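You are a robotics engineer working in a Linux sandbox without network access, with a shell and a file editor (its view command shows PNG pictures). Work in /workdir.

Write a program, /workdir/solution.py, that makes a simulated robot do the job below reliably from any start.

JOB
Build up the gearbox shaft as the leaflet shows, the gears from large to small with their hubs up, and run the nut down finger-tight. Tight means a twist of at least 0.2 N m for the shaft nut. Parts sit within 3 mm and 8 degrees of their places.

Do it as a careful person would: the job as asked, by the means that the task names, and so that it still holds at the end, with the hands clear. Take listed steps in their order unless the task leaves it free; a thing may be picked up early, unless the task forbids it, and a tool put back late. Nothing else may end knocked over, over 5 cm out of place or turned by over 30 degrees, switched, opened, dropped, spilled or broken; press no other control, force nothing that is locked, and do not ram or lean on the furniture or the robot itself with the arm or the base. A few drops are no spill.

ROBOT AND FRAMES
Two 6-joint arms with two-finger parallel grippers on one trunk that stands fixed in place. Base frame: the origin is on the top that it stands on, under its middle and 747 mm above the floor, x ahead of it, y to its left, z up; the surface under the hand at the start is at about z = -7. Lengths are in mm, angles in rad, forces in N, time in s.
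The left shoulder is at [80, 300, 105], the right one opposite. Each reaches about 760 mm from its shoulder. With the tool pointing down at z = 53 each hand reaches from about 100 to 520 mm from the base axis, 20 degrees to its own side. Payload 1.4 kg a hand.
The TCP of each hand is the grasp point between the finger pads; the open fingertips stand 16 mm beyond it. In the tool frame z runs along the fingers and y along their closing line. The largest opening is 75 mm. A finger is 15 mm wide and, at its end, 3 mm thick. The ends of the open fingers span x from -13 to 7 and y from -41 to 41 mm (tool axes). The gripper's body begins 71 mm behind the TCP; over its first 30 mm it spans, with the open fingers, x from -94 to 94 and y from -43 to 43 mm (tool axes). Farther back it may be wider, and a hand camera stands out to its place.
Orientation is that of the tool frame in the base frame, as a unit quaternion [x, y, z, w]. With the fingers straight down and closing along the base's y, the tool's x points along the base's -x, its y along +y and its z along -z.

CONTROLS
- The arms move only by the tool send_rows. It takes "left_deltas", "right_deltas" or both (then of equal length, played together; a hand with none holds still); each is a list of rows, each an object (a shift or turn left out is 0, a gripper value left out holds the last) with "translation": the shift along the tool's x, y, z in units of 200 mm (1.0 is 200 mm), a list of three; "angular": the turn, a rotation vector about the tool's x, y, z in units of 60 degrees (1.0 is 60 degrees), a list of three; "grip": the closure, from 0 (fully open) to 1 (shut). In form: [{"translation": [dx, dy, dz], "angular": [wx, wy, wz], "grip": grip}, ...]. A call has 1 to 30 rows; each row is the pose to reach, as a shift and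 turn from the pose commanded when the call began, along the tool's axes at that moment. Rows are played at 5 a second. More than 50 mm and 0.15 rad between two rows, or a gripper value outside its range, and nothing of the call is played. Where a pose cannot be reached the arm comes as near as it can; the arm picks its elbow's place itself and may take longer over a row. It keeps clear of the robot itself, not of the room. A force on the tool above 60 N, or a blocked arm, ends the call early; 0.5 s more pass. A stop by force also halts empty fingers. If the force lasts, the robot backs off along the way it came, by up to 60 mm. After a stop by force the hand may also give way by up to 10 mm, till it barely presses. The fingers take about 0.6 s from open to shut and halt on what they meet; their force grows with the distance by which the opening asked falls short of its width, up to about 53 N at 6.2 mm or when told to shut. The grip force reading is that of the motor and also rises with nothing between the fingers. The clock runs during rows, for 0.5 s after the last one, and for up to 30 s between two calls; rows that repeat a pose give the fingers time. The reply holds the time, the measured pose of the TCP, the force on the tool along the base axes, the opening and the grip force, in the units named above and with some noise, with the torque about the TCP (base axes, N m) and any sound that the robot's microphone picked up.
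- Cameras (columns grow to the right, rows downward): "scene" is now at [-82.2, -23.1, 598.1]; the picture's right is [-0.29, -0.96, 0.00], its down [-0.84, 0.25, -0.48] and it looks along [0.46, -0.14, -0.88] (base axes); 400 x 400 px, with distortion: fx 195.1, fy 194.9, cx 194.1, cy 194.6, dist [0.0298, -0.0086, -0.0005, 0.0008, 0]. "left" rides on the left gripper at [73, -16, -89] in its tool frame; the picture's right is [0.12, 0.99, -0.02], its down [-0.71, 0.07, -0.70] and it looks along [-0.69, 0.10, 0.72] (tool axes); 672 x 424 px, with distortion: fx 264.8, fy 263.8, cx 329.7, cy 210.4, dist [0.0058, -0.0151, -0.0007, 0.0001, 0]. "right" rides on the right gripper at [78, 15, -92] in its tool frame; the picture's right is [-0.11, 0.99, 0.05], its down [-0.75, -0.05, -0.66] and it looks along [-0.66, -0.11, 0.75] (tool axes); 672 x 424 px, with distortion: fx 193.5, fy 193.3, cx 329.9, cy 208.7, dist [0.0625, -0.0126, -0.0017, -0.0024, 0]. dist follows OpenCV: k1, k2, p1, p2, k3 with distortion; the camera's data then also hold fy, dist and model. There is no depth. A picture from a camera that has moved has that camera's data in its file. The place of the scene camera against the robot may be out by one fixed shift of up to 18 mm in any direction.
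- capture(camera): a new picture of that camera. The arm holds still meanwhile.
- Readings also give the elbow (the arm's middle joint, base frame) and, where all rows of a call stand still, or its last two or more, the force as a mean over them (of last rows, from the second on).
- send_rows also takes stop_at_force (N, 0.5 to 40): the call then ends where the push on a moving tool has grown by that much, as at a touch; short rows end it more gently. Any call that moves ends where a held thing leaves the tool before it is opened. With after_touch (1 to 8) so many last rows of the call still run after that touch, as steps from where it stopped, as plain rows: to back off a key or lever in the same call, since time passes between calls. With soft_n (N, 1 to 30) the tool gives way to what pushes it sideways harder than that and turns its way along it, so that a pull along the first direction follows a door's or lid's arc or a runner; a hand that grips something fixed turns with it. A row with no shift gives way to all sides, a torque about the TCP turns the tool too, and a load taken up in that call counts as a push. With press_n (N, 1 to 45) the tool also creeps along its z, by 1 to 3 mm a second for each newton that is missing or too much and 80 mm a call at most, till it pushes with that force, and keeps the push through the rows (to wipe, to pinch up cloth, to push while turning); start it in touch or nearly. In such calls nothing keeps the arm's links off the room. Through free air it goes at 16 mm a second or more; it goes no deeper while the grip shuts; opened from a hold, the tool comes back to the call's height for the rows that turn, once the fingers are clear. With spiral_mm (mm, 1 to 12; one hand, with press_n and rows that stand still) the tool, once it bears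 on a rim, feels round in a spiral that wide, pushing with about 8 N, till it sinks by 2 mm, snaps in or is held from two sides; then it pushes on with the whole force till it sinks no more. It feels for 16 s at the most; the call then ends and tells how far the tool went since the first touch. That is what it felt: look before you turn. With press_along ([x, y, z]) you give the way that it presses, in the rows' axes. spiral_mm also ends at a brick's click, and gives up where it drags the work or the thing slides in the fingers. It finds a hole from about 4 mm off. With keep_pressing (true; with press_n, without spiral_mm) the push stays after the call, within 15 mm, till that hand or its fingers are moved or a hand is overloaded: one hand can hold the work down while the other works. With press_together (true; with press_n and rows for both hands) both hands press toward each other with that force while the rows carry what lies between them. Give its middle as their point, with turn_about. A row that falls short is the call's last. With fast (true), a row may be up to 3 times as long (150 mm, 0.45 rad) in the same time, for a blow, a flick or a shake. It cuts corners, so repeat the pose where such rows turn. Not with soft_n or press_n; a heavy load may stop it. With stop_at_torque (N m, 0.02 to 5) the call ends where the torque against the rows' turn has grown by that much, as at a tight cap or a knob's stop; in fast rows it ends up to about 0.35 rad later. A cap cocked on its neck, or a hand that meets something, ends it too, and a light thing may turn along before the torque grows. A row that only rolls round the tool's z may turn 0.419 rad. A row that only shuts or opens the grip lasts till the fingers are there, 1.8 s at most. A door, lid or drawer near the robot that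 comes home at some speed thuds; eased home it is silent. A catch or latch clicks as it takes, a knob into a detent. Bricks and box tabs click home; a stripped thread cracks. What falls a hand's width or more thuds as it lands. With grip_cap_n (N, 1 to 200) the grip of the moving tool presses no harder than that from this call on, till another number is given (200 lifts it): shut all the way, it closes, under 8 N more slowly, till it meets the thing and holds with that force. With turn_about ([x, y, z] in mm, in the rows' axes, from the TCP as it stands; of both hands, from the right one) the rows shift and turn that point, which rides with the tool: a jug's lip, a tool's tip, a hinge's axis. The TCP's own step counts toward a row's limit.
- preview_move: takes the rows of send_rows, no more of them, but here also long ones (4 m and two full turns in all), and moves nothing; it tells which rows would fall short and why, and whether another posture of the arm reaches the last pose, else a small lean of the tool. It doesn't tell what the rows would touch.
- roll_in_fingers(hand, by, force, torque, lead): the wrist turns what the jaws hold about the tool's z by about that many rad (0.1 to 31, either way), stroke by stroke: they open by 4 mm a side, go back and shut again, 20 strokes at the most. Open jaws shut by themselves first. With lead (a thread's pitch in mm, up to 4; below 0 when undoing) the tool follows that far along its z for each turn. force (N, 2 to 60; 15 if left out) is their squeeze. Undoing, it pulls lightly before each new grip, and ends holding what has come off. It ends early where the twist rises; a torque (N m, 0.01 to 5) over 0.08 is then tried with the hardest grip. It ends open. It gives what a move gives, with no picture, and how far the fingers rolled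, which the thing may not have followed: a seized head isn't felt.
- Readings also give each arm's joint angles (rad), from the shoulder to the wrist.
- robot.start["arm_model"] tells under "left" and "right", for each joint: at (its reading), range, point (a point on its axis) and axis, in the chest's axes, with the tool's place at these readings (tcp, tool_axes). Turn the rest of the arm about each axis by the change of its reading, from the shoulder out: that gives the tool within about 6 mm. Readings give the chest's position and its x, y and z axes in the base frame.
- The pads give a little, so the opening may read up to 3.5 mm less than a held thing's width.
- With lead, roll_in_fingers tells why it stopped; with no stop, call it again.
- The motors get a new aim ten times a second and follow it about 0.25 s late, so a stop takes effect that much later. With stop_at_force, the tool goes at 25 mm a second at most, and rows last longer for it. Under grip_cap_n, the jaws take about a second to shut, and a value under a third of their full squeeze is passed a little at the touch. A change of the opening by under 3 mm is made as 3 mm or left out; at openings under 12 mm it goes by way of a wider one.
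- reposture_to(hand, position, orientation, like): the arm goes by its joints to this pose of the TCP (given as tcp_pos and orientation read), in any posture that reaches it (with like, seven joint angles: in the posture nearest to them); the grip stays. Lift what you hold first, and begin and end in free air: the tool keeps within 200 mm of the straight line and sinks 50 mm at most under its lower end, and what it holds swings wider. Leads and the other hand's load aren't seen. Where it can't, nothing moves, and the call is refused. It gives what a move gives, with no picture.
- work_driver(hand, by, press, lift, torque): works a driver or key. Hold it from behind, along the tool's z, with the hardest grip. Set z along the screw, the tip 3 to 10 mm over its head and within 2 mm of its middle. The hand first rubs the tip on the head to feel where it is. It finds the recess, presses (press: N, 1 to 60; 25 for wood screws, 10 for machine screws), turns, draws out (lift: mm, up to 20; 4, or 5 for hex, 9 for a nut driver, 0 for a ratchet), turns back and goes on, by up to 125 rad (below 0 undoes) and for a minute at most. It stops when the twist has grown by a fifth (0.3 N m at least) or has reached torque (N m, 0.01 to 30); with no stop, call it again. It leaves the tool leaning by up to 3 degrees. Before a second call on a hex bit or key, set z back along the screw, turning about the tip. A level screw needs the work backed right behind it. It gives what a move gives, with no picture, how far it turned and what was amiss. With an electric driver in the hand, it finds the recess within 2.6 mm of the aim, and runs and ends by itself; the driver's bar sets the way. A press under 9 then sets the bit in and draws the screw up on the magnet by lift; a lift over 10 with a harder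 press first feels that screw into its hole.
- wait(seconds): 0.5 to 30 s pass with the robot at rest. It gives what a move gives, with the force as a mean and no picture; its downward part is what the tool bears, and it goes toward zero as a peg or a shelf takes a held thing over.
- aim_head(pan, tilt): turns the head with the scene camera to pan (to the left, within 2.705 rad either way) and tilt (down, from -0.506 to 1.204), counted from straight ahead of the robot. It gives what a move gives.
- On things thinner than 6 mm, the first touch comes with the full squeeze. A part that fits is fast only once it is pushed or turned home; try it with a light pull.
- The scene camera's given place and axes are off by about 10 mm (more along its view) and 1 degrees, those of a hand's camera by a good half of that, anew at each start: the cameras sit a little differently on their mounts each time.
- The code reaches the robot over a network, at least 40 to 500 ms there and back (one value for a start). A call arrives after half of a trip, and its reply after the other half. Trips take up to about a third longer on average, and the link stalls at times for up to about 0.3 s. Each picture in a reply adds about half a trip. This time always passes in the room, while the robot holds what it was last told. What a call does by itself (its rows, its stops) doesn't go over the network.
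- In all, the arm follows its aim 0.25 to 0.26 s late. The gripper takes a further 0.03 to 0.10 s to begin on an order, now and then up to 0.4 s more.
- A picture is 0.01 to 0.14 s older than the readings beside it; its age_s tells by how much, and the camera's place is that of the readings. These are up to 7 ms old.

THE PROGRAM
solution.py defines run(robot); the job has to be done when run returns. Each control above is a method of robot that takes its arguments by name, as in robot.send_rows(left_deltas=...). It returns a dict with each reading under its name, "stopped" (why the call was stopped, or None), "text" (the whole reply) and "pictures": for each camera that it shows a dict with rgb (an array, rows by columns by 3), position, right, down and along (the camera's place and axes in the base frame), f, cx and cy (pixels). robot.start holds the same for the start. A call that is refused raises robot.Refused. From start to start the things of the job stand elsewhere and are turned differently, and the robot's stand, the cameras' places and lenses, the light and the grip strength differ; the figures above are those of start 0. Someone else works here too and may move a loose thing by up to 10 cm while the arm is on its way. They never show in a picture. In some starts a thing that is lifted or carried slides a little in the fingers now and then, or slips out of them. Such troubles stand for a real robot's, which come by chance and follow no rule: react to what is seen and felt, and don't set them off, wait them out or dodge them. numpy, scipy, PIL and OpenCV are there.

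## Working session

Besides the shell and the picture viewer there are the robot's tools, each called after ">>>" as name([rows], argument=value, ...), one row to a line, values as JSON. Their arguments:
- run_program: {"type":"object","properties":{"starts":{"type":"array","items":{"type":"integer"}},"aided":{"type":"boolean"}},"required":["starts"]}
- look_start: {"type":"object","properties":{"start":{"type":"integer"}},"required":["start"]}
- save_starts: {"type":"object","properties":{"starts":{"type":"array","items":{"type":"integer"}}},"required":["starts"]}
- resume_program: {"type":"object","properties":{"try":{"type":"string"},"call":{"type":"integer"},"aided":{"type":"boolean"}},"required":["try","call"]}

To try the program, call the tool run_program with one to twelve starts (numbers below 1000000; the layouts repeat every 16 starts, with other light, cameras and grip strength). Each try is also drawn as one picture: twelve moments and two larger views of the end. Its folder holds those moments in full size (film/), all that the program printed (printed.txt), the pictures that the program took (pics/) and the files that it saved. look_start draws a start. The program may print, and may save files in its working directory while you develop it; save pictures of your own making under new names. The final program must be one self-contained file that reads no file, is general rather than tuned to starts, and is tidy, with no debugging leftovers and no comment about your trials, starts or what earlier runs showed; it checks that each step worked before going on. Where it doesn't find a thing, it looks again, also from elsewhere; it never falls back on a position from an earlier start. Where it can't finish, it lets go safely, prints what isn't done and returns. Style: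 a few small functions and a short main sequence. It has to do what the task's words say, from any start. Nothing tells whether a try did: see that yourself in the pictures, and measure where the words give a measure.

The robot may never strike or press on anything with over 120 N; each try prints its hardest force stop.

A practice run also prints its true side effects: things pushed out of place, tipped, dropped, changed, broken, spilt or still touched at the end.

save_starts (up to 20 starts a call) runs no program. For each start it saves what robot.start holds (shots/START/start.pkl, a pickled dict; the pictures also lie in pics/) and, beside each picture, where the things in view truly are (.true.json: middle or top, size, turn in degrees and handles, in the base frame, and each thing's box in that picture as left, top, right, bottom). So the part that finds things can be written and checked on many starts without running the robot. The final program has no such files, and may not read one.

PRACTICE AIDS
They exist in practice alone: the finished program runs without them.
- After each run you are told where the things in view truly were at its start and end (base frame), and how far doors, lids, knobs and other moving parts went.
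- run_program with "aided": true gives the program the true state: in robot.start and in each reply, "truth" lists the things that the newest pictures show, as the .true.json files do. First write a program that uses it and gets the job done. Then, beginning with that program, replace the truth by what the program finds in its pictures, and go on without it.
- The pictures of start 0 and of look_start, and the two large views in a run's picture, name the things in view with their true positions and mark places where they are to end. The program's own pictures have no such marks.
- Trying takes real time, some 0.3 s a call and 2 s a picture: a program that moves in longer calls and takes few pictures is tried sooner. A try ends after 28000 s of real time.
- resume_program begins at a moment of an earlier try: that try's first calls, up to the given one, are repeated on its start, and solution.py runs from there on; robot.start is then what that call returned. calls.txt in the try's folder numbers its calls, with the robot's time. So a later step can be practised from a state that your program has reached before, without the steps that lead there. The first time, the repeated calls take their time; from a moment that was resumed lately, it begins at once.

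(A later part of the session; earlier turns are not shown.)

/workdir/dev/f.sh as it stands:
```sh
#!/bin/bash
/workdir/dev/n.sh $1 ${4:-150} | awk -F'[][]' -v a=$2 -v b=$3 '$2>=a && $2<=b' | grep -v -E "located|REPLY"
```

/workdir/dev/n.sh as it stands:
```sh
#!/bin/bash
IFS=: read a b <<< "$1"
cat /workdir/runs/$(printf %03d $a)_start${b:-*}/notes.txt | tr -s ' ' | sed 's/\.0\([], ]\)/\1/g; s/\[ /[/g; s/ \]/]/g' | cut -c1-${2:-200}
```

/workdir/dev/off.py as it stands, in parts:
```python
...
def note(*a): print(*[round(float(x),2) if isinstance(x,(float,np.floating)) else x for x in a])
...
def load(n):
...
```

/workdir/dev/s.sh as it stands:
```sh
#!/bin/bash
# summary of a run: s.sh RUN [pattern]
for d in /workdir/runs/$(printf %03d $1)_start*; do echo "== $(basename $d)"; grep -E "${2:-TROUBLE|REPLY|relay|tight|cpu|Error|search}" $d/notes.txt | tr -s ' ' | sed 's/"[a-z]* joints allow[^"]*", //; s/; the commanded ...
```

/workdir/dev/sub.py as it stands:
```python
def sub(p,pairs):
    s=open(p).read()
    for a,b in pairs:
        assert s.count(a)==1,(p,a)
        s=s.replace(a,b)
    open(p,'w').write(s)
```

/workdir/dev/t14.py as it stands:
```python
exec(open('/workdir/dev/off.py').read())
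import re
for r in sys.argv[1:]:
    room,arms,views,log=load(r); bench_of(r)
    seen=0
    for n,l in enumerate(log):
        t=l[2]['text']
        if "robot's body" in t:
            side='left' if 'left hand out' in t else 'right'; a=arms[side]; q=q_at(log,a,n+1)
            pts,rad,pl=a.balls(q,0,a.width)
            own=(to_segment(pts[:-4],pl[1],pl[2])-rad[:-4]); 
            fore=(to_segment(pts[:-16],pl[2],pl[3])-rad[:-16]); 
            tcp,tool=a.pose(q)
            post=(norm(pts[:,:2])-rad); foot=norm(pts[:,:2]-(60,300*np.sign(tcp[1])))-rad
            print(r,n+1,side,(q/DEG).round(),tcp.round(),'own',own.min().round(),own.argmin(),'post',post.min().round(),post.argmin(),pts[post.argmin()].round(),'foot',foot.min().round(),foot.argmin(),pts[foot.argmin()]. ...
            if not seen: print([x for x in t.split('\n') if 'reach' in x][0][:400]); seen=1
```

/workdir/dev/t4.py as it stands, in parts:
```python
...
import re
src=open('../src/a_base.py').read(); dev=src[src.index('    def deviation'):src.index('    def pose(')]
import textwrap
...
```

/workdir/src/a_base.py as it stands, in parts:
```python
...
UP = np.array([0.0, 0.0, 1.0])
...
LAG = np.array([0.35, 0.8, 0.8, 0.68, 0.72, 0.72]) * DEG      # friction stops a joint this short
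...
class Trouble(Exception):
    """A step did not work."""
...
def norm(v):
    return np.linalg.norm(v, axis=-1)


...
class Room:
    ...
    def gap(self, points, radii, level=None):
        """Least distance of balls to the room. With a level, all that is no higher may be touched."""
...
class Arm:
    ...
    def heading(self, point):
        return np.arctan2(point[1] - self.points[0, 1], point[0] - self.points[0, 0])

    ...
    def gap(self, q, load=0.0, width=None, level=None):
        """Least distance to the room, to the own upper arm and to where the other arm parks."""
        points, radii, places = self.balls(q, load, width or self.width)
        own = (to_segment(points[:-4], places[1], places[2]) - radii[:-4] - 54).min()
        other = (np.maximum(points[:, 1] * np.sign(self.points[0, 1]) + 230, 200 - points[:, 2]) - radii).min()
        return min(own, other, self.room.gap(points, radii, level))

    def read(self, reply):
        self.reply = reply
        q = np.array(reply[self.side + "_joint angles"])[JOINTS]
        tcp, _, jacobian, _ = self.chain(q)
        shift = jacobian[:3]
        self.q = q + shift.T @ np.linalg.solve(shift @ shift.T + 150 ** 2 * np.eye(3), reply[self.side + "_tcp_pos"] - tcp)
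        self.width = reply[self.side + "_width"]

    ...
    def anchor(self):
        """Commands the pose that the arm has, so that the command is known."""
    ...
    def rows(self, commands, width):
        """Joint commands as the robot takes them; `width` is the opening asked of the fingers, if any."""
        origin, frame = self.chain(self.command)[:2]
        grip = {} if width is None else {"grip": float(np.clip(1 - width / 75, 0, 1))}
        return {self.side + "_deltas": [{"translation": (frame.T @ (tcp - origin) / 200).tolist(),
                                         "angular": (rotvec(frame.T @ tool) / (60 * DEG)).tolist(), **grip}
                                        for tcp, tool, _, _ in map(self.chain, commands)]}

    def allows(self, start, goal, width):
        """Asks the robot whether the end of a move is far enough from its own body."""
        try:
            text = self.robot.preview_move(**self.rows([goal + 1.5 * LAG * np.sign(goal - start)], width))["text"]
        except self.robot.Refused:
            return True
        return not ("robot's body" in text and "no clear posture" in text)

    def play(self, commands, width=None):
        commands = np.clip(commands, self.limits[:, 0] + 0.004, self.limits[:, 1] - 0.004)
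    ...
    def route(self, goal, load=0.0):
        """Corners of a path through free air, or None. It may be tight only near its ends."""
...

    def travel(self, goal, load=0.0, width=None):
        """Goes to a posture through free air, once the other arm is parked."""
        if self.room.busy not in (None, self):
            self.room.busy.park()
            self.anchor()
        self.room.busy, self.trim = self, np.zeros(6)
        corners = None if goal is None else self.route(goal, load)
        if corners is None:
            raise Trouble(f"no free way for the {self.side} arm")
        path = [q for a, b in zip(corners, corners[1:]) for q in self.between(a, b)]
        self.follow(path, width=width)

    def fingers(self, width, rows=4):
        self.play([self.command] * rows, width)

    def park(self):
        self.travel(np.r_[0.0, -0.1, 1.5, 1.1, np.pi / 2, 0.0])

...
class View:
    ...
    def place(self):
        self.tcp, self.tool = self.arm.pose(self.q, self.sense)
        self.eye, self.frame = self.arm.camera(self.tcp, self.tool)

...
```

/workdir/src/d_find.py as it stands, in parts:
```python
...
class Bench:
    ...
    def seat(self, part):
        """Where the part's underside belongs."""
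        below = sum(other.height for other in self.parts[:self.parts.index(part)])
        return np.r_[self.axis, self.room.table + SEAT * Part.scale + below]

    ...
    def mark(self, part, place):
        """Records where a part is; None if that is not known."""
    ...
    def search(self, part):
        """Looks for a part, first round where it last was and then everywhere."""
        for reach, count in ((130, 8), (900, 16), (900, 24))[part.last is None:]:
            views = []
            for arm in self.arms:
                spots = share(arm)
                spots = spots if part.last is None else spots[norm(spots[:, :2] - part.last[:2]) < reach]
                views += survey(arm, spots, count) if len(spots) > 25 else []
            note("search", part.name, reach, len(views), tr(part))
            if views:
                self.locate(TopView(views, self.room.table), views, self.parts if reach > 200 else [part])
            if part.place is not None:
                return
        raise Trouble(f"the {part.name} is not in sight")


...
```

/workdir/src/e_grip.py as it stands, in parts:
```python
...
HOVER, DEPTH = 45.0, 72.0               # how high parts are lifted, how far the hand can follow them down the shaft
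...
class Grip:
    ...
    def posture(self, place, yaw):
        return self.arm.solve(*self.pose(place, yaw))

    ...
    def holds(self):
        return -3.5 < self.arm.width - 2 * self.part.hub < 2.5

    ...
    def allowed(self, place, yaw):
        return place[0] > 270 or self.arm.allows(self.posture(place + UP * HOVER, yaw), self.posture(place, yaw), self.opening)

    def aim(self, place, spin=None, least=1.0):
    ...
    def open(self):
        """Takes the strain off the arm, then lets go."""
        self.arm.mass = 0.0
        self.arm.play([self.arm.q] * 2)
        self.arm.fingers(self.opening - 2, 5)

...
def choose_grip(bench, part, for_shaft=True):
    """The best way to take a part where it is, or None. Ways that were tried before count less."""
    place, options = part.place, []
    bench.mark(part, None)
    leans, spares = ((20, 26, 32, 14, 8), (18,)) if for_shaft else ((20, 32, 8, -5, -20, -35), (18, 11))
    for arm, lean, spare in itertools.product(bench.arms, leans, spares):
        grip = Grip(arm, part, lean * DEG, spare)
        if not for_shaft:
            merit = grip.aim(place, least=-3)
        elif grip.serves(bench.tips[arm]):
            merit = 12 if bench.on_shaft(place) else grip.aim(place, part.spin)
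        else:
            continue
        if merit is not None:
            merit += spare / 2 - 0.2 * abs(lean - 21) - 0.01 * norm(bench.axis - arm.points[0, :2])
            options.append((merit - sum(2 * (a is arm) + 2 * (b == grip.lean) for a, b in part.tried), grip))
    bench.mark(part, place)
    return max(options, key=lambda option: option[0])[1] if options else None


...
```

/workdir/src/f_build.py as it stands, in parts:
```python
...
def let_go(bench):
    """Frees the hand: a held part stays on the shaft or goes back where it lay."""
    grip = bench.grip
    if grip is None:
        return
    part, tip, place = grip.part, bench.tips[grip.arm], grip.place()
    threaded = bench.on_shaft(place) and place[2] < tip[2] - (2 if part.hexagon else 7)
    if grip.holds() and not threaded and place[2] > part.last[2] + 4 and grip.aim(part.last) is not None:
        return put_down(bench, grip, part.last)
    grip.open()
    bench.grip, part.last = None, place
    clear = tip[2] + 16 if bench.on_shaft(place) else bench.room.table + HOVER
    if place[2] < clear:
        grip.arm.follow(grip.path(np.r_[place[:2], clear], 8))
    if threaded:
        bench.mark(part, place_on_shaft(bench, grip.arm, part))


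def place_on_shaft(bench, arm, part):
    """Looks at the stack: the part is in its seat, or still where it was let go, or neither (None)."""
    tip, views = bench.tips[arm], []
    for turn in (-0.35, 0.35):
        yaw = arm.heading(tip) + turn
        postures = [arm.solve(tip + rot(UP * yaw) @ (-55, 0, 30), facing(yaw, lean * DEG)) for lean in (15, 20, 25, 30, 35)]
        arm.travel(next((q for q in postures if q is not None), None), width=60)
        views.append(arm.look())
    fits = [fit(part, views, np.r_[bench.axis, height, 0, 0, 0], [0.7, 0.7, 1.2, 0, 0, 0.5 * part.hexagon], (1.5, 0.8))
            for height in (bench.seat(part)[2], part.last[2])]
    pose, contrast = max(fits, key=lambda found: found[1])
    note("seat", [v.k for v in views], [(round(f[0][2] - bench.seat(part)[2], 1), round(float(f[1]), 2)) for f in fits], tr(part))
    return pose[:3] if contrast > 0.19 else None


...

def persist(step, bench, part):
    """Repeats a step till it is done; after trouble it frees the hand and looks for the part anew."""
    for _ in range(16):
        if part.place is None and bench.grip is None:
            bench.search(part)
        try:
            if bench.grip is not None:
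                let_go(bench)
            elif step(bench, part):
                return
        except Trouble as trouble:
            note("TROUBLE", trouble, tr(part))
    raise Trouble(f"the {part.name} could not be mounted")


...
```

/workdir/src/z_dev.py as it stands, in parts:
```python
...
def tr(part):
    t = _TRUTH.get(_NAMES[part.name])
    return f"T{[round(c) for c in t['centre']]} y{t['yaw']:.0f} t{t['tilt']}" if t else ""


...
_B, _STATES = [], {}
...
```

View /workdir/runs/028_start19/film.png

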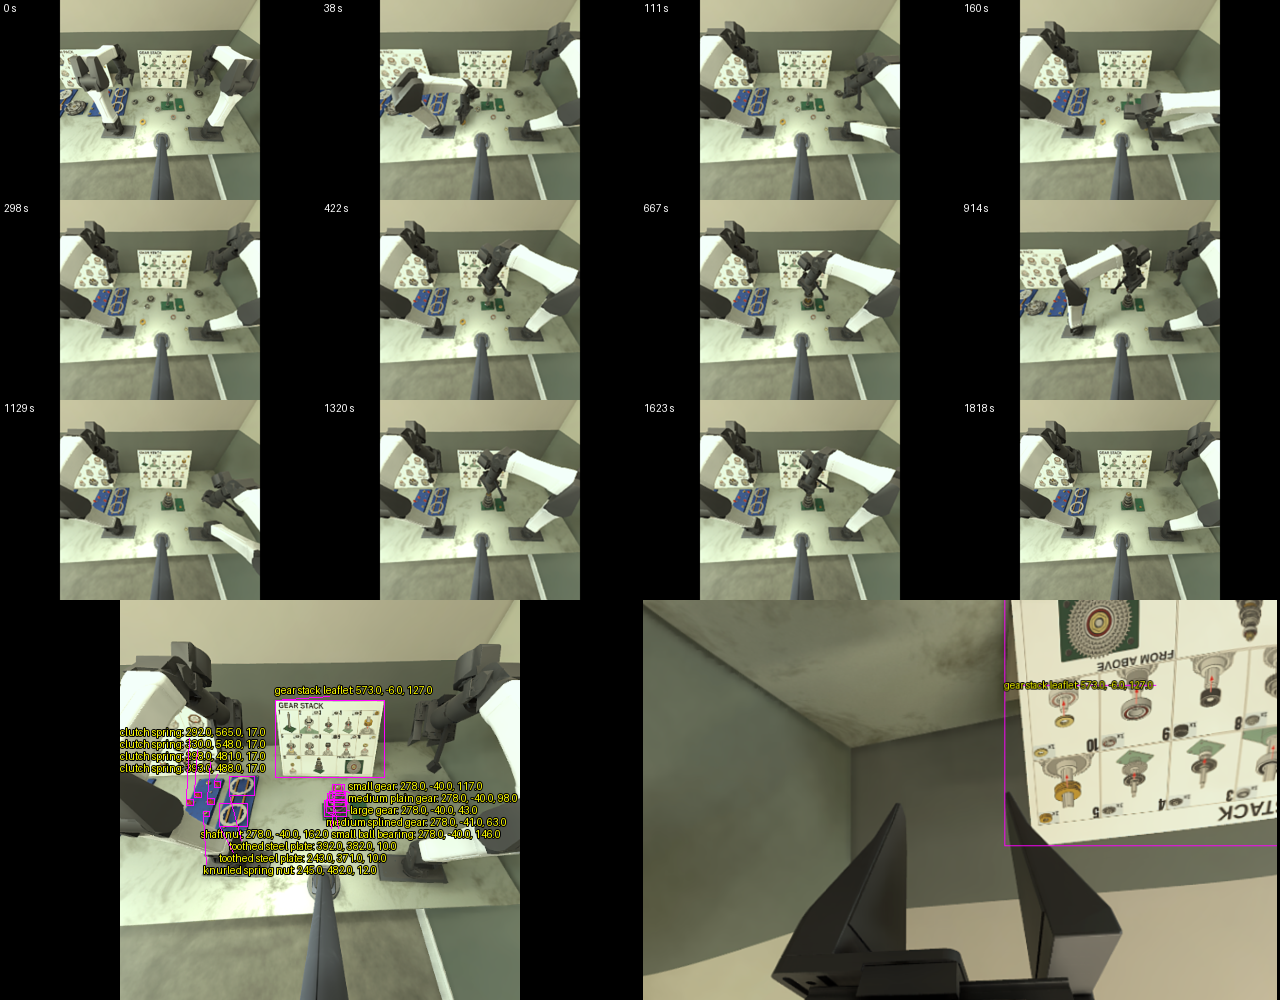

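```bash
cd /workdir && cat > dev/t18.py <<'E'
exec(open('/workdir/dev/off.py').read())
import re,collections
room,arms,views,log=load('28:19')
c=collections.Counter(re.sub(r'short by [\d.]+ mm and [\d.]+ rad|left|right|\[.*?\]|\d+ degrees','',l[2]['text']) for l in log if l[0]=='preview_move')
for t,n in c.most_common(8): print(n,t[:330].replace('\n',' | '))
E
python3 dev/t18.py; sed -i "s/if \"robot's body\" in t:/if \"robot's body\" in t and l[0]=='send_rows':/" dev/t14.py; python3 dev/t14.py 28:19 | tr -s ' ' | sed 's/\. / /g; s/\.\]/]/g'; dev/f.sh 28:19 400 800 | grep hover
```

```text
125 every row is in reach
87  hand would fall short: row 1 (row 1: the arm would meet the robot's body; ; no clear posture reaches the last pose from here; it does with the tool turned by  rad about the base axes)
34  hand would fall short: row 1 (row 1: the arm would meet the other arm; ; no clear posture reaches the last pose from here; it does with the tool turned by  rad about the base axes)
13  hand would fall short: row 1 (row 1: the arm would meet the other arm; ; another posture of the arm reaches the last pose)
13  hand would fall short: row 1 (row 1: the arm would meet the other arm; ; no clear posture reaches the last pose from here)
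10  hand would fall short: row 1 (row 1: the arm would meet the robot's body; ; another posture of the arm reaches the last pose)
6  hand would fall short: row 1 (row 1: the arm would meet the robot's body; ; no clear posture reaches the last pose from here)
28:19 410 right [ 42 -29 153 43 102 31] [ 180 -200 8] own 73.0 39 post 187.0 40 [ 64 -197 72] foot 16.0 56 [ 98 -265 278]
right hand out of reach, approached as far as the arm can: row 8 (row 8: the arm would meet the robot's body; short by 4.0 mm and 0.0 rad)
28:19 593 left [ 82 31 87 37 69 -39] [ 97 -168 33] own 274.0 34 post 76.0 56 [110 -16 290] foot 76.0 5 [ 97 -218 126]
28:19 728 right [ 65 2 127 74 87 9] [ 97 -170 52] own 65.0 40 post 134.0 28 [122 -89 106] foot 84.0 40 [ 52 -196 175]
28:19 734 left [ 84 34 77 50 73 -41] [ 95 -163 49] own 261.0 34 post 72.0 56 [102 -33 303] foot 69.0 5 [ 86 -221 137]
[405] hover 99 right 20 -30 18.22 [0.58 -0.05] 0 0.39 T[178, -200, -3] y0 t0
[443] hover 108 right 26 -50 24.93 [1.72 0.32] 0 0.38 T[178, -200, -3] y0 t0
[484] hover 113 left 20 0 15.79 [1.67 0.58] 0 0.54 T[175, -85, -4] y-110 t0
[518] hover 118 left 20 0 7.99 [-0.66 0.64] 0 0.59 T[261, -147, 10] y-86 t0
[592] hover 123 left 32 -40 11.33 [-1.16 -1.26] 7.26 0.53 T[88, -173, -4] y26 t0
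[795] hover 156 right -5 -30 6.32 [0.48 -0.91] 1.37 0.45 T[88, -173, -4] y26 t0
```

```bash
cd /workdir && python3 - <<'E'
exec(open('dev/sub.py').read())
sub('src/a_base.py',[
('''    def allows(self, start, goal, width):
        """Asks the robot whether the end of a move is far enough from its own body."""
        try:
            text = self.robot.preview_move(**self.rows([goal + 1.5 * LAG * np.sign(goal - start)], width))["text"]
        except self.robot.Refused:
            return True
        return not ("robot's body" in text and "no clear posture" in text)
''','''    def allows(self, start, goal, width):
        """Asks the robot whether the end of a move is far enough from its own body."""
        self.take_over()
        try:
            reply = self.robot.preview_move(**self.rows([goal + 2 * LAG * np.sign(goal - start)], width))
        except self.robot.Refused:
            return True
        return "no clear posture" not in reply["text"]
'''),
('''    def travel(self, goal, load=0.0, width=None):
        """Goes to a posture through free air, once the other arm is parked."""
        if self.room.busy not in (None, self):
            self.room.busy.park()
            self.anchor()
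        self.room.busy, self.trim = self, np.zeros(6)
''','''    def take_over(self):
        """Only one arm works at a time; the other is parked."""
        if self.room.busy not in (None, self):
            self.room.busy.park()
            self.anchor()
        self.room.busy = self

    def travel(self, goal, load=0.0, width=None):
        """Goes to a posture through free air."""
        self.take_over()
        self.trim = np.zeros(6)
'''),
])
sub('src/e_grip.py',[
('''        return place[0] > 270 or self.arm.allows(self.posture(place + UP * HOVER, yaw), self.posture(place, yaw), self.opening)
''','''        ends = self.posture(place + UP * HOVER, yaw), self.posture(place, yaw)
        return place[0] > 270 or all(self.arm.allows(*move, self.opening) for move in (ends, ends[::-1]))
'''),
('''            merit += spare / 2 - 0.2 * abs(lean - 21) - 0.01 * norm(bench.axis - arm.points[0, :2])
''','''            reach = norm(bench.axis - arm.points[0, :2]) + 3 * max(norm(place - arm.points[0]), 400)
            merit += spare / 2 - 0.2 * abs(lean - 21) - 0.01 * reach
'''),
])
sub('src/d_find.py',[
('''            if part.place is not None:
                return
        raise Trouble(f"the {part.name} is not in sight")
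''','''            if part.place is not None:
                return
'''),
])
sub('src/f_build.py',[
('''    if threaded:
        bench.mark(part, place_on_shaft(bench, grip.arm, part))
''','''    if threaded:
        bench.mark(part, place_on_shaft(bench, grip.arm, part, place[2]))
'''),
('''def place_on_shaft(bench, arm, part):
    """Looks at the stack: the part is in its seat, or still where it was let go, or neither (None)."""''',
'''def place_on_shaft(bench, arm, part, level):
    """Looks at the stack: the part is in its seat, or hangs at this level, or neither (None)."""'''),
('''(bench.seat(part)[2], part.last[2])]''','''(bench.seat(part)[2], level)]'''),
('''def persist(step''','''def find(bench, part):
    """Looks for a part on the table; one that was carried may also have fallen onto the shaft."""
    bench.search(part)
    if part.place is None and part.tried:
        arm = part.tried[-1][0]
        bench.mark(part, place_on_shaft(bench, arm, part, bench.tips[arm][2] - (5 if part.hexagon else 20)))
    if part.place is None:
        raise Trouble(f"the {part.name} is not in sight")


def persist(step'''),
('''    for _ in range(16):
        if part.place is None and bench.grip is None:
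            bench.search(part)''','''    for _ in range(24):
        if part.place is None and bench.grip is None:
            find(bench, part)'''),
])
E
cat > dev/x_drop.py <<'E'
_go = go_over_tip
_DROPPED = set()
_R = np.random.default_rng()


def go_over_tip(grip, tip):
    b, part = _B[0], grip.part
    if part in _DROPPED or not grip.holds():
        return _go(grip, tip)
    _DROPPED.add(part)
    for _ in range(60):
        others = [p for p in b.parts if p.place is not None and p not in b.done]
        a = _R.uniform(0, 6.3)
        if others and _R.random() < 0.5:
            o = others[_R.integers(len(others))]
            spot = o.place[:2] + _R.uniform(0.2, 1) * (o.radius + part.radius) * np.array([np.cos(a), np.sin(a)])
            what = o.name
        else:
            middle, turn, half, _ = b.room.slabs[_R.integers(2)]
            d = np.array([np.cos(a), np.sin(a)])
            spot = middle + turn @ (d / np.abs(d).max() * (half + part.radius * _R.uniform(-0.3, 0.9)))
            what = "plate"
        spot = np.r_[spot, b.room.table + 80]
        yaw = grip.arm.heading(spot)
        q = grip.posture(spot, yaw)
        if q is not None and grip.arm.gap(q, part.radius, 70) > 15 and grip.arm.route(q, part.radius):
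            break
    else:
        return _go(grip, tip)
    grip.yaw = yaw
    grip.arm.travel(q, part.radius)
    grip.arm.fingers(60, 8)
    note("DROP on", what, spot, tr(part))
    raise Trouble("test drop")
E
dev/mk.sh dev/x_drop.py
```

```text
1486 solution.py
```

>>> run_program(starts=[34,38,39,41,43,44], aided=true)

```text
start 34: the program ran to its end; ended at 1364 s after 732 calls; force stops 0; side effects: none; picture: runs/029_start34/film.png
truly, at the start (base frame, mm): large ball bearing middle [117.0, -35.0, 5.0], turned -84.0 degrees; large gear middle [432.0, 218.0, 8.0], turned -47.0 degrees; medium splined gear middle [219.0, -21.0, 8.0], turned -143.0 degrees; brass selector sleeve middle [361.0, 57.0, 6.0], turned -5.0 degrees; medium plain gear middle [276.0, 192.0, 8.0], turned -69.0 degrees; small gear middle [408.0, -137.0, 8.0], turned 125.0 degrees; black spacer middle [214.0, -206.0, 5.0], turned 64.0 degrees; small ball bearing middle [371.0, -285.0, 4.0], turned 76.0 degrees; shaft washer middle [275.0, -96.0, 18.0], turned -90.0 degrees; shaft nut middle [223.0, 59.0, 3.0], turned 158.0 degrees; toothed steel plate middle [410.0, 423.0, 18.0], turned -74.0 degrees; toothed steel plate middle [293.0, 422.0, 18.0], turned -90.0 degrees; clutch spring middle [408.0, 530.0, 24.0], turned -83.0 degrees; knurled spring nut middle [307.0, 533.0, 19.0], turned -104.0 degrees; clutch spring middle [362.0, 560.0, 24.0], turned -93.0 degrees; brass thrust button middle [459.0, 572.0, 12.0], turned -90.0 degrees
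truly, at the end (base frame, mm): large gear middle [299.0, 9.0, 49.0], turned -108.0 degrees; medium splined gear middle [219.0, -21.0, 8.0], turned -143.0 degrees; brass selector sleeve middle [361.0, 57.0, 6.0], turned -5.0 degrees; medium plain gear middle [276.0, 192.0, 8.0], turned -69.0 degrees; small gear middle [408.0, -137.0, 8.0], turned 125.0 degrees; black spacer middle [214.0, -206.0, 5.0], turned 64.0 degrees; small ball bearing middle [371.0, -285.0, 4.0], turned 76.0 degrees; shaft washer middle [274.0, -96.0, 18.0], turned -90.0 degrees; shaft nut middle [223.0, 59.0, 3.0], turned 158.0 degrees; toothed steel plate middle [410.0, 423.0, 18.0], turned -74.0 degrees; toothed steel plate middle [293.0, 422.0, 18.0], turned -90.0 degrees; clutch spring middle [408.0, 530.0, 24.0], turned -83.0 degrees; knurled spring nut middle [307.0, 533.0, 19.0], turned -104.0 degrees; clutch spring middle [362.0, 560.0, 24.0], turned -93.0 degrees; brass thrust button middle [459.0, 572.0, 12.0], turned -90.0 degrees; clutch spring middle [393.0, 593.0, 24.0], turned -91.0 degrees
Stopped: the large gear could not be mounted. Not done: large gear, medium splined gear, brass sleeve, medium plain gear, small gear, black spacer, small bearing, washer, nut

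start 38: the program ran to its end; ended at 1808 s after 936 calls; force stops 0; side effects: none; picture: runs/029_start38/film.png
truly, at the start (base frame, mm): large ball bearing middle [288.0, 170.0, 3.0], turned 23.0 degrees; large gear middle [403.0, 176.0, 6.0], turned 130.0 degrees; medium splined gear middle [440.0, -181.0, 6.0], turned -52.0 degrees; brass selector sleeve middle [137.0, 242.0, 4.0], turned 177.0 degrees; medium plain gear middle [412.0, -47.0, 6.0], turned 16.0 degrees; small gear middle [105.0, 126.0, 6.0], turned 139.0 degrees; black spacer middle [390.0, 19.0, 3.0], turned -136.0 degrees; small ball bearing middle [184.0, -67.0, 2.0], turned -86.0 degrees; shaft washer middle [254.0, -142.0, 17.0], turned -86.0 degrees; shaft nut middle [350.0, -319.0, 2.0], turned 144.0 degrees; toothed steel plate middle [388.0, 386.0, 17.0], turned -86.0 degrees; toothed steel plate middle [269.0, 376.0, 17.0], turned -84.0 degrees; clutch spring middle [295.0, 486.0, 22.0], turned -89.0 degrees; brass thrust button middle [395.0, 537.0, 11.0], turned -86.0 degrees; clutch spring middle [321.0, 536.0, 22.0], turned -92.0 degrees; clutch spring middle [334.0, 574.0, 22.0], turned -86.0 degrees
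truly, at the end (base frame, mm): large gear middle [272.0, -36.0, 48.0], turned 94.0 degrees; medium splined gear middle [272.0, -36.0, 67.0], turned -27.0 degrees; brass selector sleeve middle [295.0, -22.0, 86.0], turned 135.0 degrees; medium plain gear middle [424.0, -48.0, 6.0], turned 16.0 degrees; small gear middle [105.0, 126.0, 6.0], turned 139.0 degrees; black spacer middle [387.0, -8.0, 3.0], turned -138.0 degrees; small ball bearing middle [184.0, -67.0, 2.0], turned -86.0 degrees; shaft washer middle [254.0, -142.0, 17.0], turned -86.0 degrees; shaft nut middle [350.0, -319.0, 2.0], turned 144.0 degrees; toothed steel plate middle [388.0, 386.0, 17.0], turned -86.0 degrees; toothed steel plate middle [269.0, 376.0, 17.0], turned -84.0 degrees; clutch spring middle [295.0, 486.0, 22.0], turned -89.0 degrees; knurled spring nut middle [247.0, 487.0, 17.0], turned -96.0 degrees; brass thrust button middle [395.0, 537.0, 11.0], turned -86.0 degrees; clutch spring middle [321.0, 536.0, 22.0], turned -92.0 degrees; knurled spring nut middle [254.0, 537.0, 17.0], turned -73.0 degrees
Stopped: the brass sleeve is not in sight. Not done: brass sleeve, medium plain gear, small gear, black spacer, small bearing, washer, nut

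start 39: the program ran to its end; ended at 1486 s after 660 calls; force stops 0; side effects: none; picture: runs/029_start39/film.png
truly, at the start (base frame, mm): large ball bearing middle [424.0, -181.0, -2.0], turned 107.0 degrees; large gear middle [435.0, 145.0, 1.0], turned 76.0 degrees; medium splined gear middle [397.0, -66.0, 1.0], turned 14.0 degrees; brass selector sleeve middle [73.0, -98.0, -1.0], turned -18.0 degrees; medium plain gear middle [214.0, 123.0, 1.0], turned -7.0 degrees; small gear middle [242.0, -326.0, 1.0], turned 170.0 degrees; black spacer middle [289.0, -258.0, -2.0], turned 149.0 degrees; small ball bearing middle [218.0, 20.0, -3.0], turned -11.0 degrees; shaft washer middle [251.0, -194.0, 11.0], turned -89.0 degrees; toothed steel plate middle [380.0, 322.0, 11.0], turned -124.0 degrees; toothed steel plate middle [266.0, 324.0, 11.0], turned -89.0 degrees; clutch spring middle [344.0, 429.0, 18.0], turned -76.0 degrees; knurled spring nut middle [291.0, 435.0, 13.0], turned -98.0 degrees; clutch spring middle [367.0, 471.0, 18.0], turned -68.0 degrees; brass thrust button middle [436.0, 476.0, 6.0], turned -89.0 degrees; clutch spring middle [376.0, 513.0, 18.0], turned -82.0 degrees
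truly, at the end (base frame, mm): large gear middle [275.0, -89.0, 44.0], turned 31.0 degrees; medium splined gear middle [276.0, -89.0, 64.0], turned 30.0 degrees; brass selector sleeve middle [366.0, -235.0, 13.0], turned 92.0 degrees; medium plain gear middle [214.0, 123.0, 1.0], turned -7.0 degrees; small gear middle [242.0, -326.0, 1.0], turned 170.0 degrees; black spacer middle [289.0, -258.0, -2.0], turned 149.0 degrees; small ball bearing middle [218.0, 18.0, -3.0], turned -11.0 degrees; shaft washer middle [251.0, -194.0, 11.0], turned -89.0 degrees; shaft nut middle [336.0, 41.0, -3.0], turned -173.0 degrees; toothed steel plate middle [380.0, 322.0, 11.0], turned -124.0 degrees; toothed steel plate middle [266.0, 324.0, 11.0], turned -89.0 degrees; clutch spring middle [344.0, 429.0, 18.0], turned -76.0 degrees; clutch spring middle [367.0, 471.0, 18.0], turned -68.0 degrees; knurled spring nut middle [291.0, 435.0, 13.0], turned -98.0 degrees; brass thrust button middle [436.0, 476.0, 6.0], turned -89.0 degrees; clutch spring middle [376.0, 513.0, 18.0], turned -82.0 degrees
Stopped: the brass sleeve is not in sight. Not done: brass sleeve, medium plain gear, small gear, black spacer, small bearing, washer, nut

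start 41: the program ran to its end; ended at 3633 s after 1858 calls; force stops 0; side effects: none; picture: runs/029_start41/film.png
truly, at the start (base frame, mm): large ball bearing middle [370.0, 102.0, 1.0], turned 30.0 degrees; large gear middle [385.0, 289.0, 4.0], turned 157.0 degrees; medium splined gear middle [387.0, -169.0, 4.0], turned -93.0 degrees; brass selector sleeve middle [50.0, 144.0, 2.0], turned -100.0 degrees; medium plain gear middle [274.0, 196.0, 4.0], turned -85.0 degrees; small gear middle [131.0, 24.0, 4.0], turned 94.0 degrees; black spacer middle [441.0, -58.0, 1.0], turned 112.0 degrees; small ball bearing middle [395.0, -271.0, 0.0], turned 40.0 degrees; shaft washer middle [254.0, -68.0, 14.0], turned -89.0 degrees; shaft nut middle [275.0, -164.0, -1.0], turned 92.0 degrees; toothed steel plate middle [414.0, 453.0, 14.0], turned -89.0 degrees; toothed steel plate middle [264.0, 450.0, 14.0], turned -89.0 degrees; clutch spring middle [379.0, 577.0, 20.0], turned -89.0 degrees; clutch spring middle [329.0, 576.0, 20.0], turned -89.0 degrees; knurled spring nut middle [279.0, 575.0, 15.0], turned -89.0 degrees; brass thrust button middle [429.0, 603.0, 8.0], turned -89.0 degrees
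truly, at the end (base frame, mm):

start 43: the program ran to its end; ended at 2315 s after 1331 calls; force stops 0; side effects: none; picture: runs/029_start43/film.png
truly, at the start (base frame, mm): large ball bearing middle [432.0, -116.0, 3.0], turned 0.0 degrees; large gear middle [270.0, 116.0, 5.0], turned -106.0 degrees; medium splined gear middle [155.0, 70.0, 5.0], turned -89.0 degrees; brass selector sleeve middle [183.0, -9.0, 3.0], turned 78.0 degrees; medium plain gear middle [460.0, 1.0, 5.0], turned -35.0 degrees; small gear middle [105.0, -149.0, 5.0], turned 145.0 degrees; black spacer middle [454.0, 99.0, 3.0], turned -8.0 degrees; small ball bearing middle [429.0, -275.0, 2.0], turned 0.0 degrees; shaft washer middle [260.0, -184.0, 16.0], turned -94.0 degrees; shaft nut middle [158.0, -230.0, 1.0], turned 38.0 degrees; toothed steel plate middle [465.0, 322.0, 16.0], turned -94.0 degrees; toothed steel plate middle [315.0, 332.0, 16.0], turned -94.0 degrees; clutch spring middle [432.0, 438.0, 22.0], turned -73.0 degrees; knurled spring nut middle [344.0, 439.0, 17.0], turned -83.0 degrees; clutch spring middle [390.0, 472.0, 22.0], turned -106.0 degrees; knurled spring nut middle [301.0, 443.0, 17.0], turned -110.0 degrees
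truly, at the end (base frame, mm): large gear middle [292.0, -81.0, 47.0], turned -122.0 degrees; medium splined gear middle [292.0, -81.0, 66.0], turned -150.0 degrees; brass selector sleeve middle [292.0, -80.0, 84.0], turned -35.0 degrees; medium plain gear middle [292.0, -81.0, 101.0], turned -49.0 degrees; small gear middle [292.0, -81.0, 120.0], turned 143.0 degrees; black spacer middle [292.0, -81.0, 136.0], turned -39.0 degrees; small ball bearing middle [292.0, -81.0, 148.0], turned 62.0 degrees; shaft washer middle [292.0, -81.0, 156.0], turned -101.0 degrees; shaft nut middle [292.0, -81.0, 163.0], turned 118.0 degrees; toothed steel plate middle [465.0, 322.0, 16.0], turned -94.0 degrees; toothed steel plate middle [315.0, 332.0, 16.0], turned -94.0 degrees; clutch spring middle [432.0, 438.0, 22.0], turned -73.0 degrees; knurled spring nut middle [344.0, 439.0, 17.0], turned -83.0 degrees; clutch spring middle [390.0, 472.0, 22.0], turned -106.0 degrees; knurled spring nut middle [301.0, 443.0, 17.0], turned -110.0 degrees; knurled spring nut middle [335.0, 486.0, 17.0], turned -142.0 degrees

start 44: the program ran to its end; ended at 3826 s after 1848 calls; force stops 0; side effects: none; picture: runs/029_start44/film.png
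truly, at the start (base frame, mm): large ball bearing middle [362.0, -77.0, 0.0], turned -108.0 degrees; large gear middle [293.0, 263.0, 3.0], turned -21.0 degrees; medium splined gear middle [360.0, -243.0, 3.0], turned 85.0 degrees; brass selector sleeve middle [347.0, 32.0, 1.0], turned -107.0 degrees; medium plain gear middle [136.0, 215.0, 3.0], turned -13.0 degrees; small gear middle [157.0, -138.0, 3.0], turned 10.0 degrees; black spacer middle [147.0, 34.0, 0.0], turned -47.0 degrees; small ball bearing middle [93.0, 104.0, -1.0], turned 107.0 degrees; shaft washer middle [227.0, -37.0, 13.0], turned -95.0 degrees; shaft nut middle [430.0, 122.0, -2.0], turned -125.0 degrees; toothed steel plate middle [441.0, 465.0, 13.0], turned -95.0 degrees; toothed steel plate middle [291.0, 478.0, 13.0], turned -95.0 degrees; clutch spring middle [421.0, 591.0, 20.0], turned -95.0 degrees; clutch spring middle [370.0, 596.0, 20.0], turned -95.0 degrees; gear stack leaflet middle [579.0, 11.0, 116.0], turned -98.0 degrees; knurled spring nut middle [319.0, 600.0, 15.0], turned -95.0 degrees
truly, at the end (base frame, mm): large gear middle [261.0, 66.0, 46.0], turned -81.0 degrees; medium splined gear middle [261.0, 66.0, 66.0], turned 145.0 degrees; brass selector sleeve middle [261.0, 65.0, 84.0], turned 144.0 degrees; medium plain gear middle [261.0, 65.0, 101.0], turned -73.0 degrees; small gear middle [261.0, 66.0, 121.0], turned 28.0 degrees; black spacer middle [261.0, 66.0, 138.0], turned -94.0 degrees; small ball bearing middle [261.0, 66.0, 150.0], turned 99.0 degrees; shaft washer middle [261.0, 66.0, 158.0], turned -126.0 degrees; shaft nut middle [261.0, 66.0, 166.0], turned 68.0 degrees; toothed steel plate middle [441.0, 465.0, 13.0], turned -95.0 degrees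; toothed steel plate middle [291.0, 478.0, 13.0], turned -95.0 degrees; gear stack leaflet middle [606.0, 130.0, 116.0], turned -105.0 degrees; clutch spring middle [421.0, 591.0, 20.0], turned -95.0 degrees; clutch spring middle [370.0, 596.0, 20.0], turned -95.0 degrees; knurled spring nut middle [319.0, 600.0, 15.0], turned -95.0 degrees; brass thrust button middle [475.0, 612.0, 8.0], turned -95.0 degrees
```

```bash
cd /workdir; dev/s.sh 29 "DROP|TROUBLE|tight|Error|relay" 100 | grep -v "test drop" | sed 's/\[[-0-9. ]*\] T/T/; s/TROUBLE//' | awk '{k=$2 $3 $4 $5 $6 $7; if(k!=p) print; p=k}'
```

```text
== 029_start34
[202] DROP on plate T[406, -88, 5] y-112 t180
[280] DROP on plate T[231, -106, 19] y-100 t16
 the fingers do not find the large gear on the shaft T[298, 8, 156] y-108 t11
== 029_start38
[156] DROP on medium plain gear T[482, -86, 3] y5 t0
 the fingers missed the large bearing T[447, -89, 3] y17 t0
[258] DROP on medium plain gear T[367, -29, 11] y99 t7
[334] DROP on medium plain gear T[400, -53, 21] y-38 t26
[533] relay brass sleeve [148.71 245.38 -1.59] [180. 200. -1.59]
[579] DROP on black spacer T[391, 27, 11] y103 t19
== 029_start39
[150] DROP on nut T[373, 26, -2] y137 t0
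[228] DROP on plate T[200, -21, 9] y43 t10
[312] DROP on small bearing T[255, 65, 7] y34 t9
[466] DROP on plate T[366, -235, 13] y92 t90
== 029_start41
[146] DROP on washer T[236, -153, 1] y-16 t180
 the large bearing is no longer where it was T[180, -217, 1] y-15 t180
[299] DROP on plate T[190, -77, 9] y91 t8
[393] DROP on nut T[287, -159, 4] y-79 t0
[538] DROP on plate T[199, -10, 2] y-168 t0
[637] DROP on plate T[185, -90, 4] y-128 t0
[745] DROP on plate T[198, -15, 4] y96 t0
[855] DROP on plate T[238, -113, 83] y156 t0
[935] DROP on plate T[359, -16, 0] y79 t0
 the washer is no longer where it was T[243, -72, 17] y-81 t90
 the fingers do not find the washer on the shaft T[243, -72, 17] y-81 t90
[1373] DROP on plate T[154, -192, -1] y84 t180
[1850] tight 40 [0.07 0.09 0.15 0.2 0.33 1.14] 0.11 0.16 T[277, 37, 162] y-86 t180
== 029_start43
[143] DROP on brass sleeve T[174, 34, 9] y44 t19
[257] DROP on medium splined gear T[169, 132, 10] y-95 t7
[358] DROP on small bearing T[487, -266, 5] y-162 t0
[428] DROP on washer T[266, -244, 3] y35 t0
[509] DROP on plate T[395, -218, 5] y-63 t0
[594] DROP on small bearing T[487, -277, 5] y117 t0
[677] DROP on washer T[302, -185, 12] y44 t0
 the washer is no longer where it was T[273, -212, 8] y-103 t0
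[766] DROP on plate T[316, -265, -2] y-127 t0
[861] relay nut [156.27 -233.89 -2.18] [180. -220. -2.18]
[896] DROP on plate T[407, -169, 1] y120 t0
[1323] tight 36 [0.1 0.1 0.1 0.15 0.35 0.56] 0.1 0.15 T[292, -81, 163] y118 t0
== 029_start44
 the large bearing is no longer where it was T[408, -23, 0] y-108 t0
[205] DROP on black spacer T[109, 15, 0] y-130 t0
[316] DROP on nut T[405, 129, 9] y-39 t8
[372] DROP on small bearing T[126, 81, 10] y154 t12
[473] DROP on washer T[220, -4, 12] y-176 t21
[624] relay medium plain gear [138.67 212.15 -4.01] [180. 200. -4.01]
[667] DROP on plate T[193, -63, 79] y-79 t1
 the fingers missed the medium plain gear T[144, -79, 3] y-49 t180
[899] DROP on nut T[372, 162, 3] y42 t0
[969] DROP on plate T[169, -30, 0] y-46 t0
[1100] DROP on plate T[230, -107, -1] y97 t0
[1225] DROP on plate T[168, -95, -5] y-125 t0
 the nut is no longer where it was T[424, 69, -2] y-158 t0
[1349] DROP on plate T[233, -200, -2] y112 t180
[1840] tight 42 [0.08 0.13 0.11 0.23 0.46 0.75] 0.09 0.15 T[261, 66, 166] y68 t180
```

```bash
cd /workdir && dev/f.sh 29:34 320 400 120 | head -34; dev/f.sh 29:34 700 760 120 | tail -5; echo;  dev/f.sh 29:44 668 880 120 | grep -E "hover|shut|seat|TROU"; echo; dev/f.sh 29:38 600 800 120 | head -12
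```

```text
[354] hover 93 right 26 0 17.62 [0.9 -0.13] 0 0.29 T[231, -106, 19] y-100 t16
[357] shut [-1.41 -1.29 0.73] [-1.13 -2.05 -0.15] -0.92 T[230, -107, 20] y-99 t17
[358] sight 94 [-0.55 0. -3.35] 0.28 -0.92 T[230, -107, 20] y-99 t17
[358] correct -5.85
[363] sight 95 [-1.9 0.43 0.64] 0.22 -0.92 T[302, 12, 197] y-96 t17
[363] correct -0.54
[364] ready [0.25 0.71 6.18] T[304, 14, 189] y-96 t17
[366] feel 14 2.5 [-1.82 -1.01 2.3] T[302, 12, 187] y-95 t20
[368] feel 15.5 4 [-1.77 -0.52 2.72] T[302, 12, 187] y-95 t20
[371] ready [1.49 2.18 8.2] T[305, 15, 192] y-96 t17
[373] feel 14 2.5 [0.93 2.16 3.57] T[305, 17, 188] y-95 t17
[375] feel 15.5 4 [1.38 2.18 3.65] T[306, 17, 188] y-95 t16
[376] ready [-2.02 -2.52 7.16] T[301, 10, 190] y-95 t13
[378] feel 14 2.5 [-1.12 -1.33 -17.91] T[300, 9, 165] y-96 t11
[380] feel 30.68 4 [-3.31 -3.21 -18.71] T[300, 9, 165] y-95 t13
[381] feel 30.68 4 [-4.38 -3.4 -18.81] T[298, 10, 165] y-81 t13
[383] feel 30.68 4 [-2.96 -4.98 -18.48] T[301, 7, 165] y-109 t13
[385] feel 30.68 4 [-4.14 -3.46 -18.91] T[298, 10, 165] y-82 t13
[386] feel 30.68 4 [-5.16 -4.2 -26.94] T[298, 8, 156] y-107 t11
[394] seat [96, 97] [(-1.7, 0.14), (105.2, 0.34)] T[298, 8, 156] y-108 t11
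[715] missed 18.6 [4.97 -5.75 37.]
[722] missed 18.6 [4.13 -5.41 36.88]
[724] TROUBLE the fingers do not find the large gear on the shaft T[298, 8, 156] y-108 t11
[731] seat [118, 119] [(0.3, 0.32), (40.7, 0.11)] T[298, 8, 156] y-108 t11
[732] cpu 102.28 views 120

[725] hover 172 right 26 -20 27.83 [-0.25 0.02] 0 0.39 T[193, -63, 79] y-79 t1
[728] shut [4.13 9.08 11.28] [7.37 10.43 2.68] -33.76 T[144, -79, 3] y-49 t180
[728] TROUBLE the fingers missed the medium plain gear T[144, -79, 3] y-49 t180
[840] hover 221 right 32 0 27.18 [0.22 -0.35] 0 0.35 T[534, -345, 3] y-126 t0
[844] shut [0.65 0.14 0.45] [0.91 0.37 -0.09] -1.56 T[534, -345, 3] y-126 t0
[867] seat [224, 225] [(-1.3, 0.37), (15.6, 0.14)] T[261, 65, 101] y-73 t0

[616] search brass sleeve 130 16 T[391, 27, 11] y103 t19
[685] search brass sleeve 900 32 T[391, 27, 11] y103 t19
[687] hover 214 right 26 30 14.71 [0.53 0.27] 0 0.26 T[391, 27, 11] y103 t19
[691] shut [-0.44 -0.05 -0.08] [-0.4 -0.18 -0.84] -1.27 T[389, 28, 10] y101 t19
[692] sight 215 [-5.91 0.11 -9.48] 0.21 -1.27 T[389, 28, 10] y101 t19
[692] correct -20.74
[696] sight 216 [-1.98 -0.29 1.54] 0.24 -1.27 T[283, -21, 190] y77 t20
[696] correct 0.23
[697] ready [-0.38 -0.46 5.82] T[283, -21, 182] y77 t19
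[699] feel 14 2.5 [3.4 4.31 -3.05] T[286, -16, 174] y76 t16
[701] feel 15.5 4 [4.52 6.11 -3.85] T[288, -15, 174] y76 t16
[702] ready [0.73 2.39 8.04] T[284, -19, 185] y77 t18
```

```bash
cd /workdir && ls runs/029_start44/film | tr '\n' ' '; python3 - <<'E'
import cv2,glob,numpy as np
a=sorted(glob.glob('/workdir/runs/029_start44/film/*.png')); b=sorted(glob.glob('/workdir/runs/029_start41/film/*.png'))
ims=[cv2.resize(cv2.imread(f),(400,400)) for f in (a[0],a[11],b[11])]
cv2.imwrite('/workdir/dev/o.png',np.hstack(ims))
E
```

```text
00_0s.png 01_80s.png 02_171s.png 03_374s.png 04_583s.png 05_995s.png 06_1237s.png 07_1697s.png 08_2097s.png 09_2867s.png 10_3347s.png 11_3826s.png 
```

View /workdir/dev/o.png

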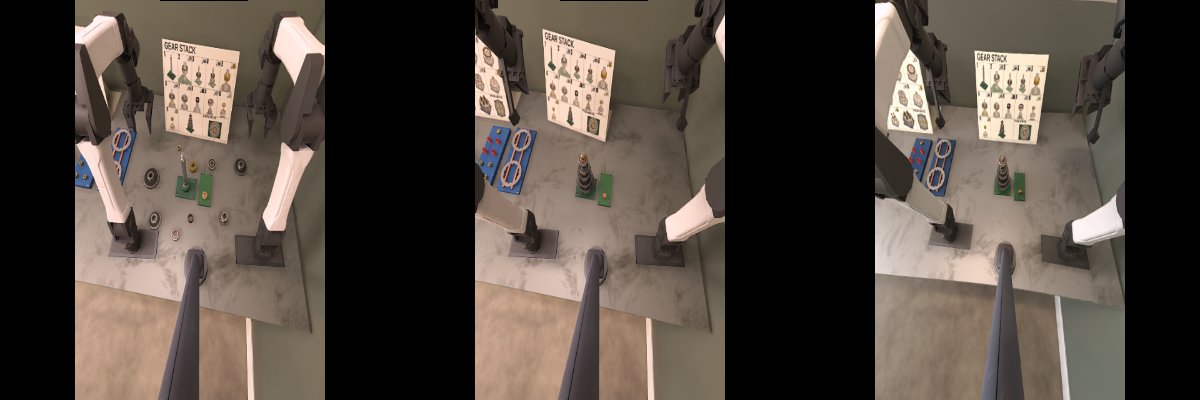

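```bash
cd /workdir && cat > dev/t19.py <<'E'
import re,glob,sys,collections,numpy as np
np.set_printoptions(precision=2,suppress=True,linewidth=200)
S=collections.defaultdict(list);H=collections.defaultdict(list);C=collections.defaultdict(list)
for d in sum([sorted(glob.glob(f'/workdir/runs/{int(r):03d}_*')) for r in sys.argv[1:]],[]):
    for l in open(d+'/notes.txt'):
        if '=====' in l: part=l.split('===== ')[1].strip()
        m=re.search(r' t(\d+)',l); t=int(m[1]) if m else 0; t=min(t,180-t)
        if '] sight' in l: S[part,t>5].append(float(l.split(']')[2].split()[0])); tt=t
        if '] correct' in l: C[part,tt>5].append(abs(float(l.split()[2])))
for k in sorted(S): print(k,len(S[k]),np.sort(S[k])[:4],np.median(S[k]).round(2),np.sort(C[k])[-3:])
E
python3 dev/t19.py 26 28 29
```

```text
('black spacer', False) 48 [0.34 0.37 0.38 0.4 ] 0.5 [1.84 1.97 3.87]
('brass sleeve', False) 50 [0.38 0.41 0.42 0.42] 0.53 [1.94 2.45 2.61]
('brass sleeve', True) 4 [0.2  0.21 0.22 0.24] 0.22 [ 0.9   2.48 20.74]
('large bearing', False) 59 [0.22 0.28 0.4  0.41] 0.53 [ 2.5   3.62 17.69]
('large bearing', True) 2 [0.16 0.19] 0.18 [0.01 7.65]
('large gear', False) 48 [0.28 0.31 0.31 0.32] 0.4 [2.26 2.27 2.66]
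('large gear', True) 11 [0.22 0.26 0.28 0.29] 0.31 [3.16 5.85 8.82]
('medium plain gear', False) 51 [0.29 0.32 0.34 0.34] 0.44 [4.71 5.03 6.69]
('medium splined gear', False) 51 [0.31 0.33 0.35 0.38] 0.42 [3.52 4.79 5.2 ]
('medium splined gear', True) 4 [0.22 0.22 0.23 0.27] 0.22 [ 0.41  8.21 16.03]
('nut', False) 53 [0.34 0.35 0.36 0.38] 0.51 [2.   2.09 2.64]
('small bearing', False) 51 [0.37 0.37 0.42 0.42] 0.54 [1.38 2.46 2.98]
('small gear', False) 51 [0.29 0.31 0.31 0.32] 0.4 [2.99 3.24 9.72]
('washer', False) 49 [0.32 0.33 0.34 0.34] 0.45 [0.96 1.84 3.54]
('washer', True) 1 [0.27] 0.27 [0.79]
```

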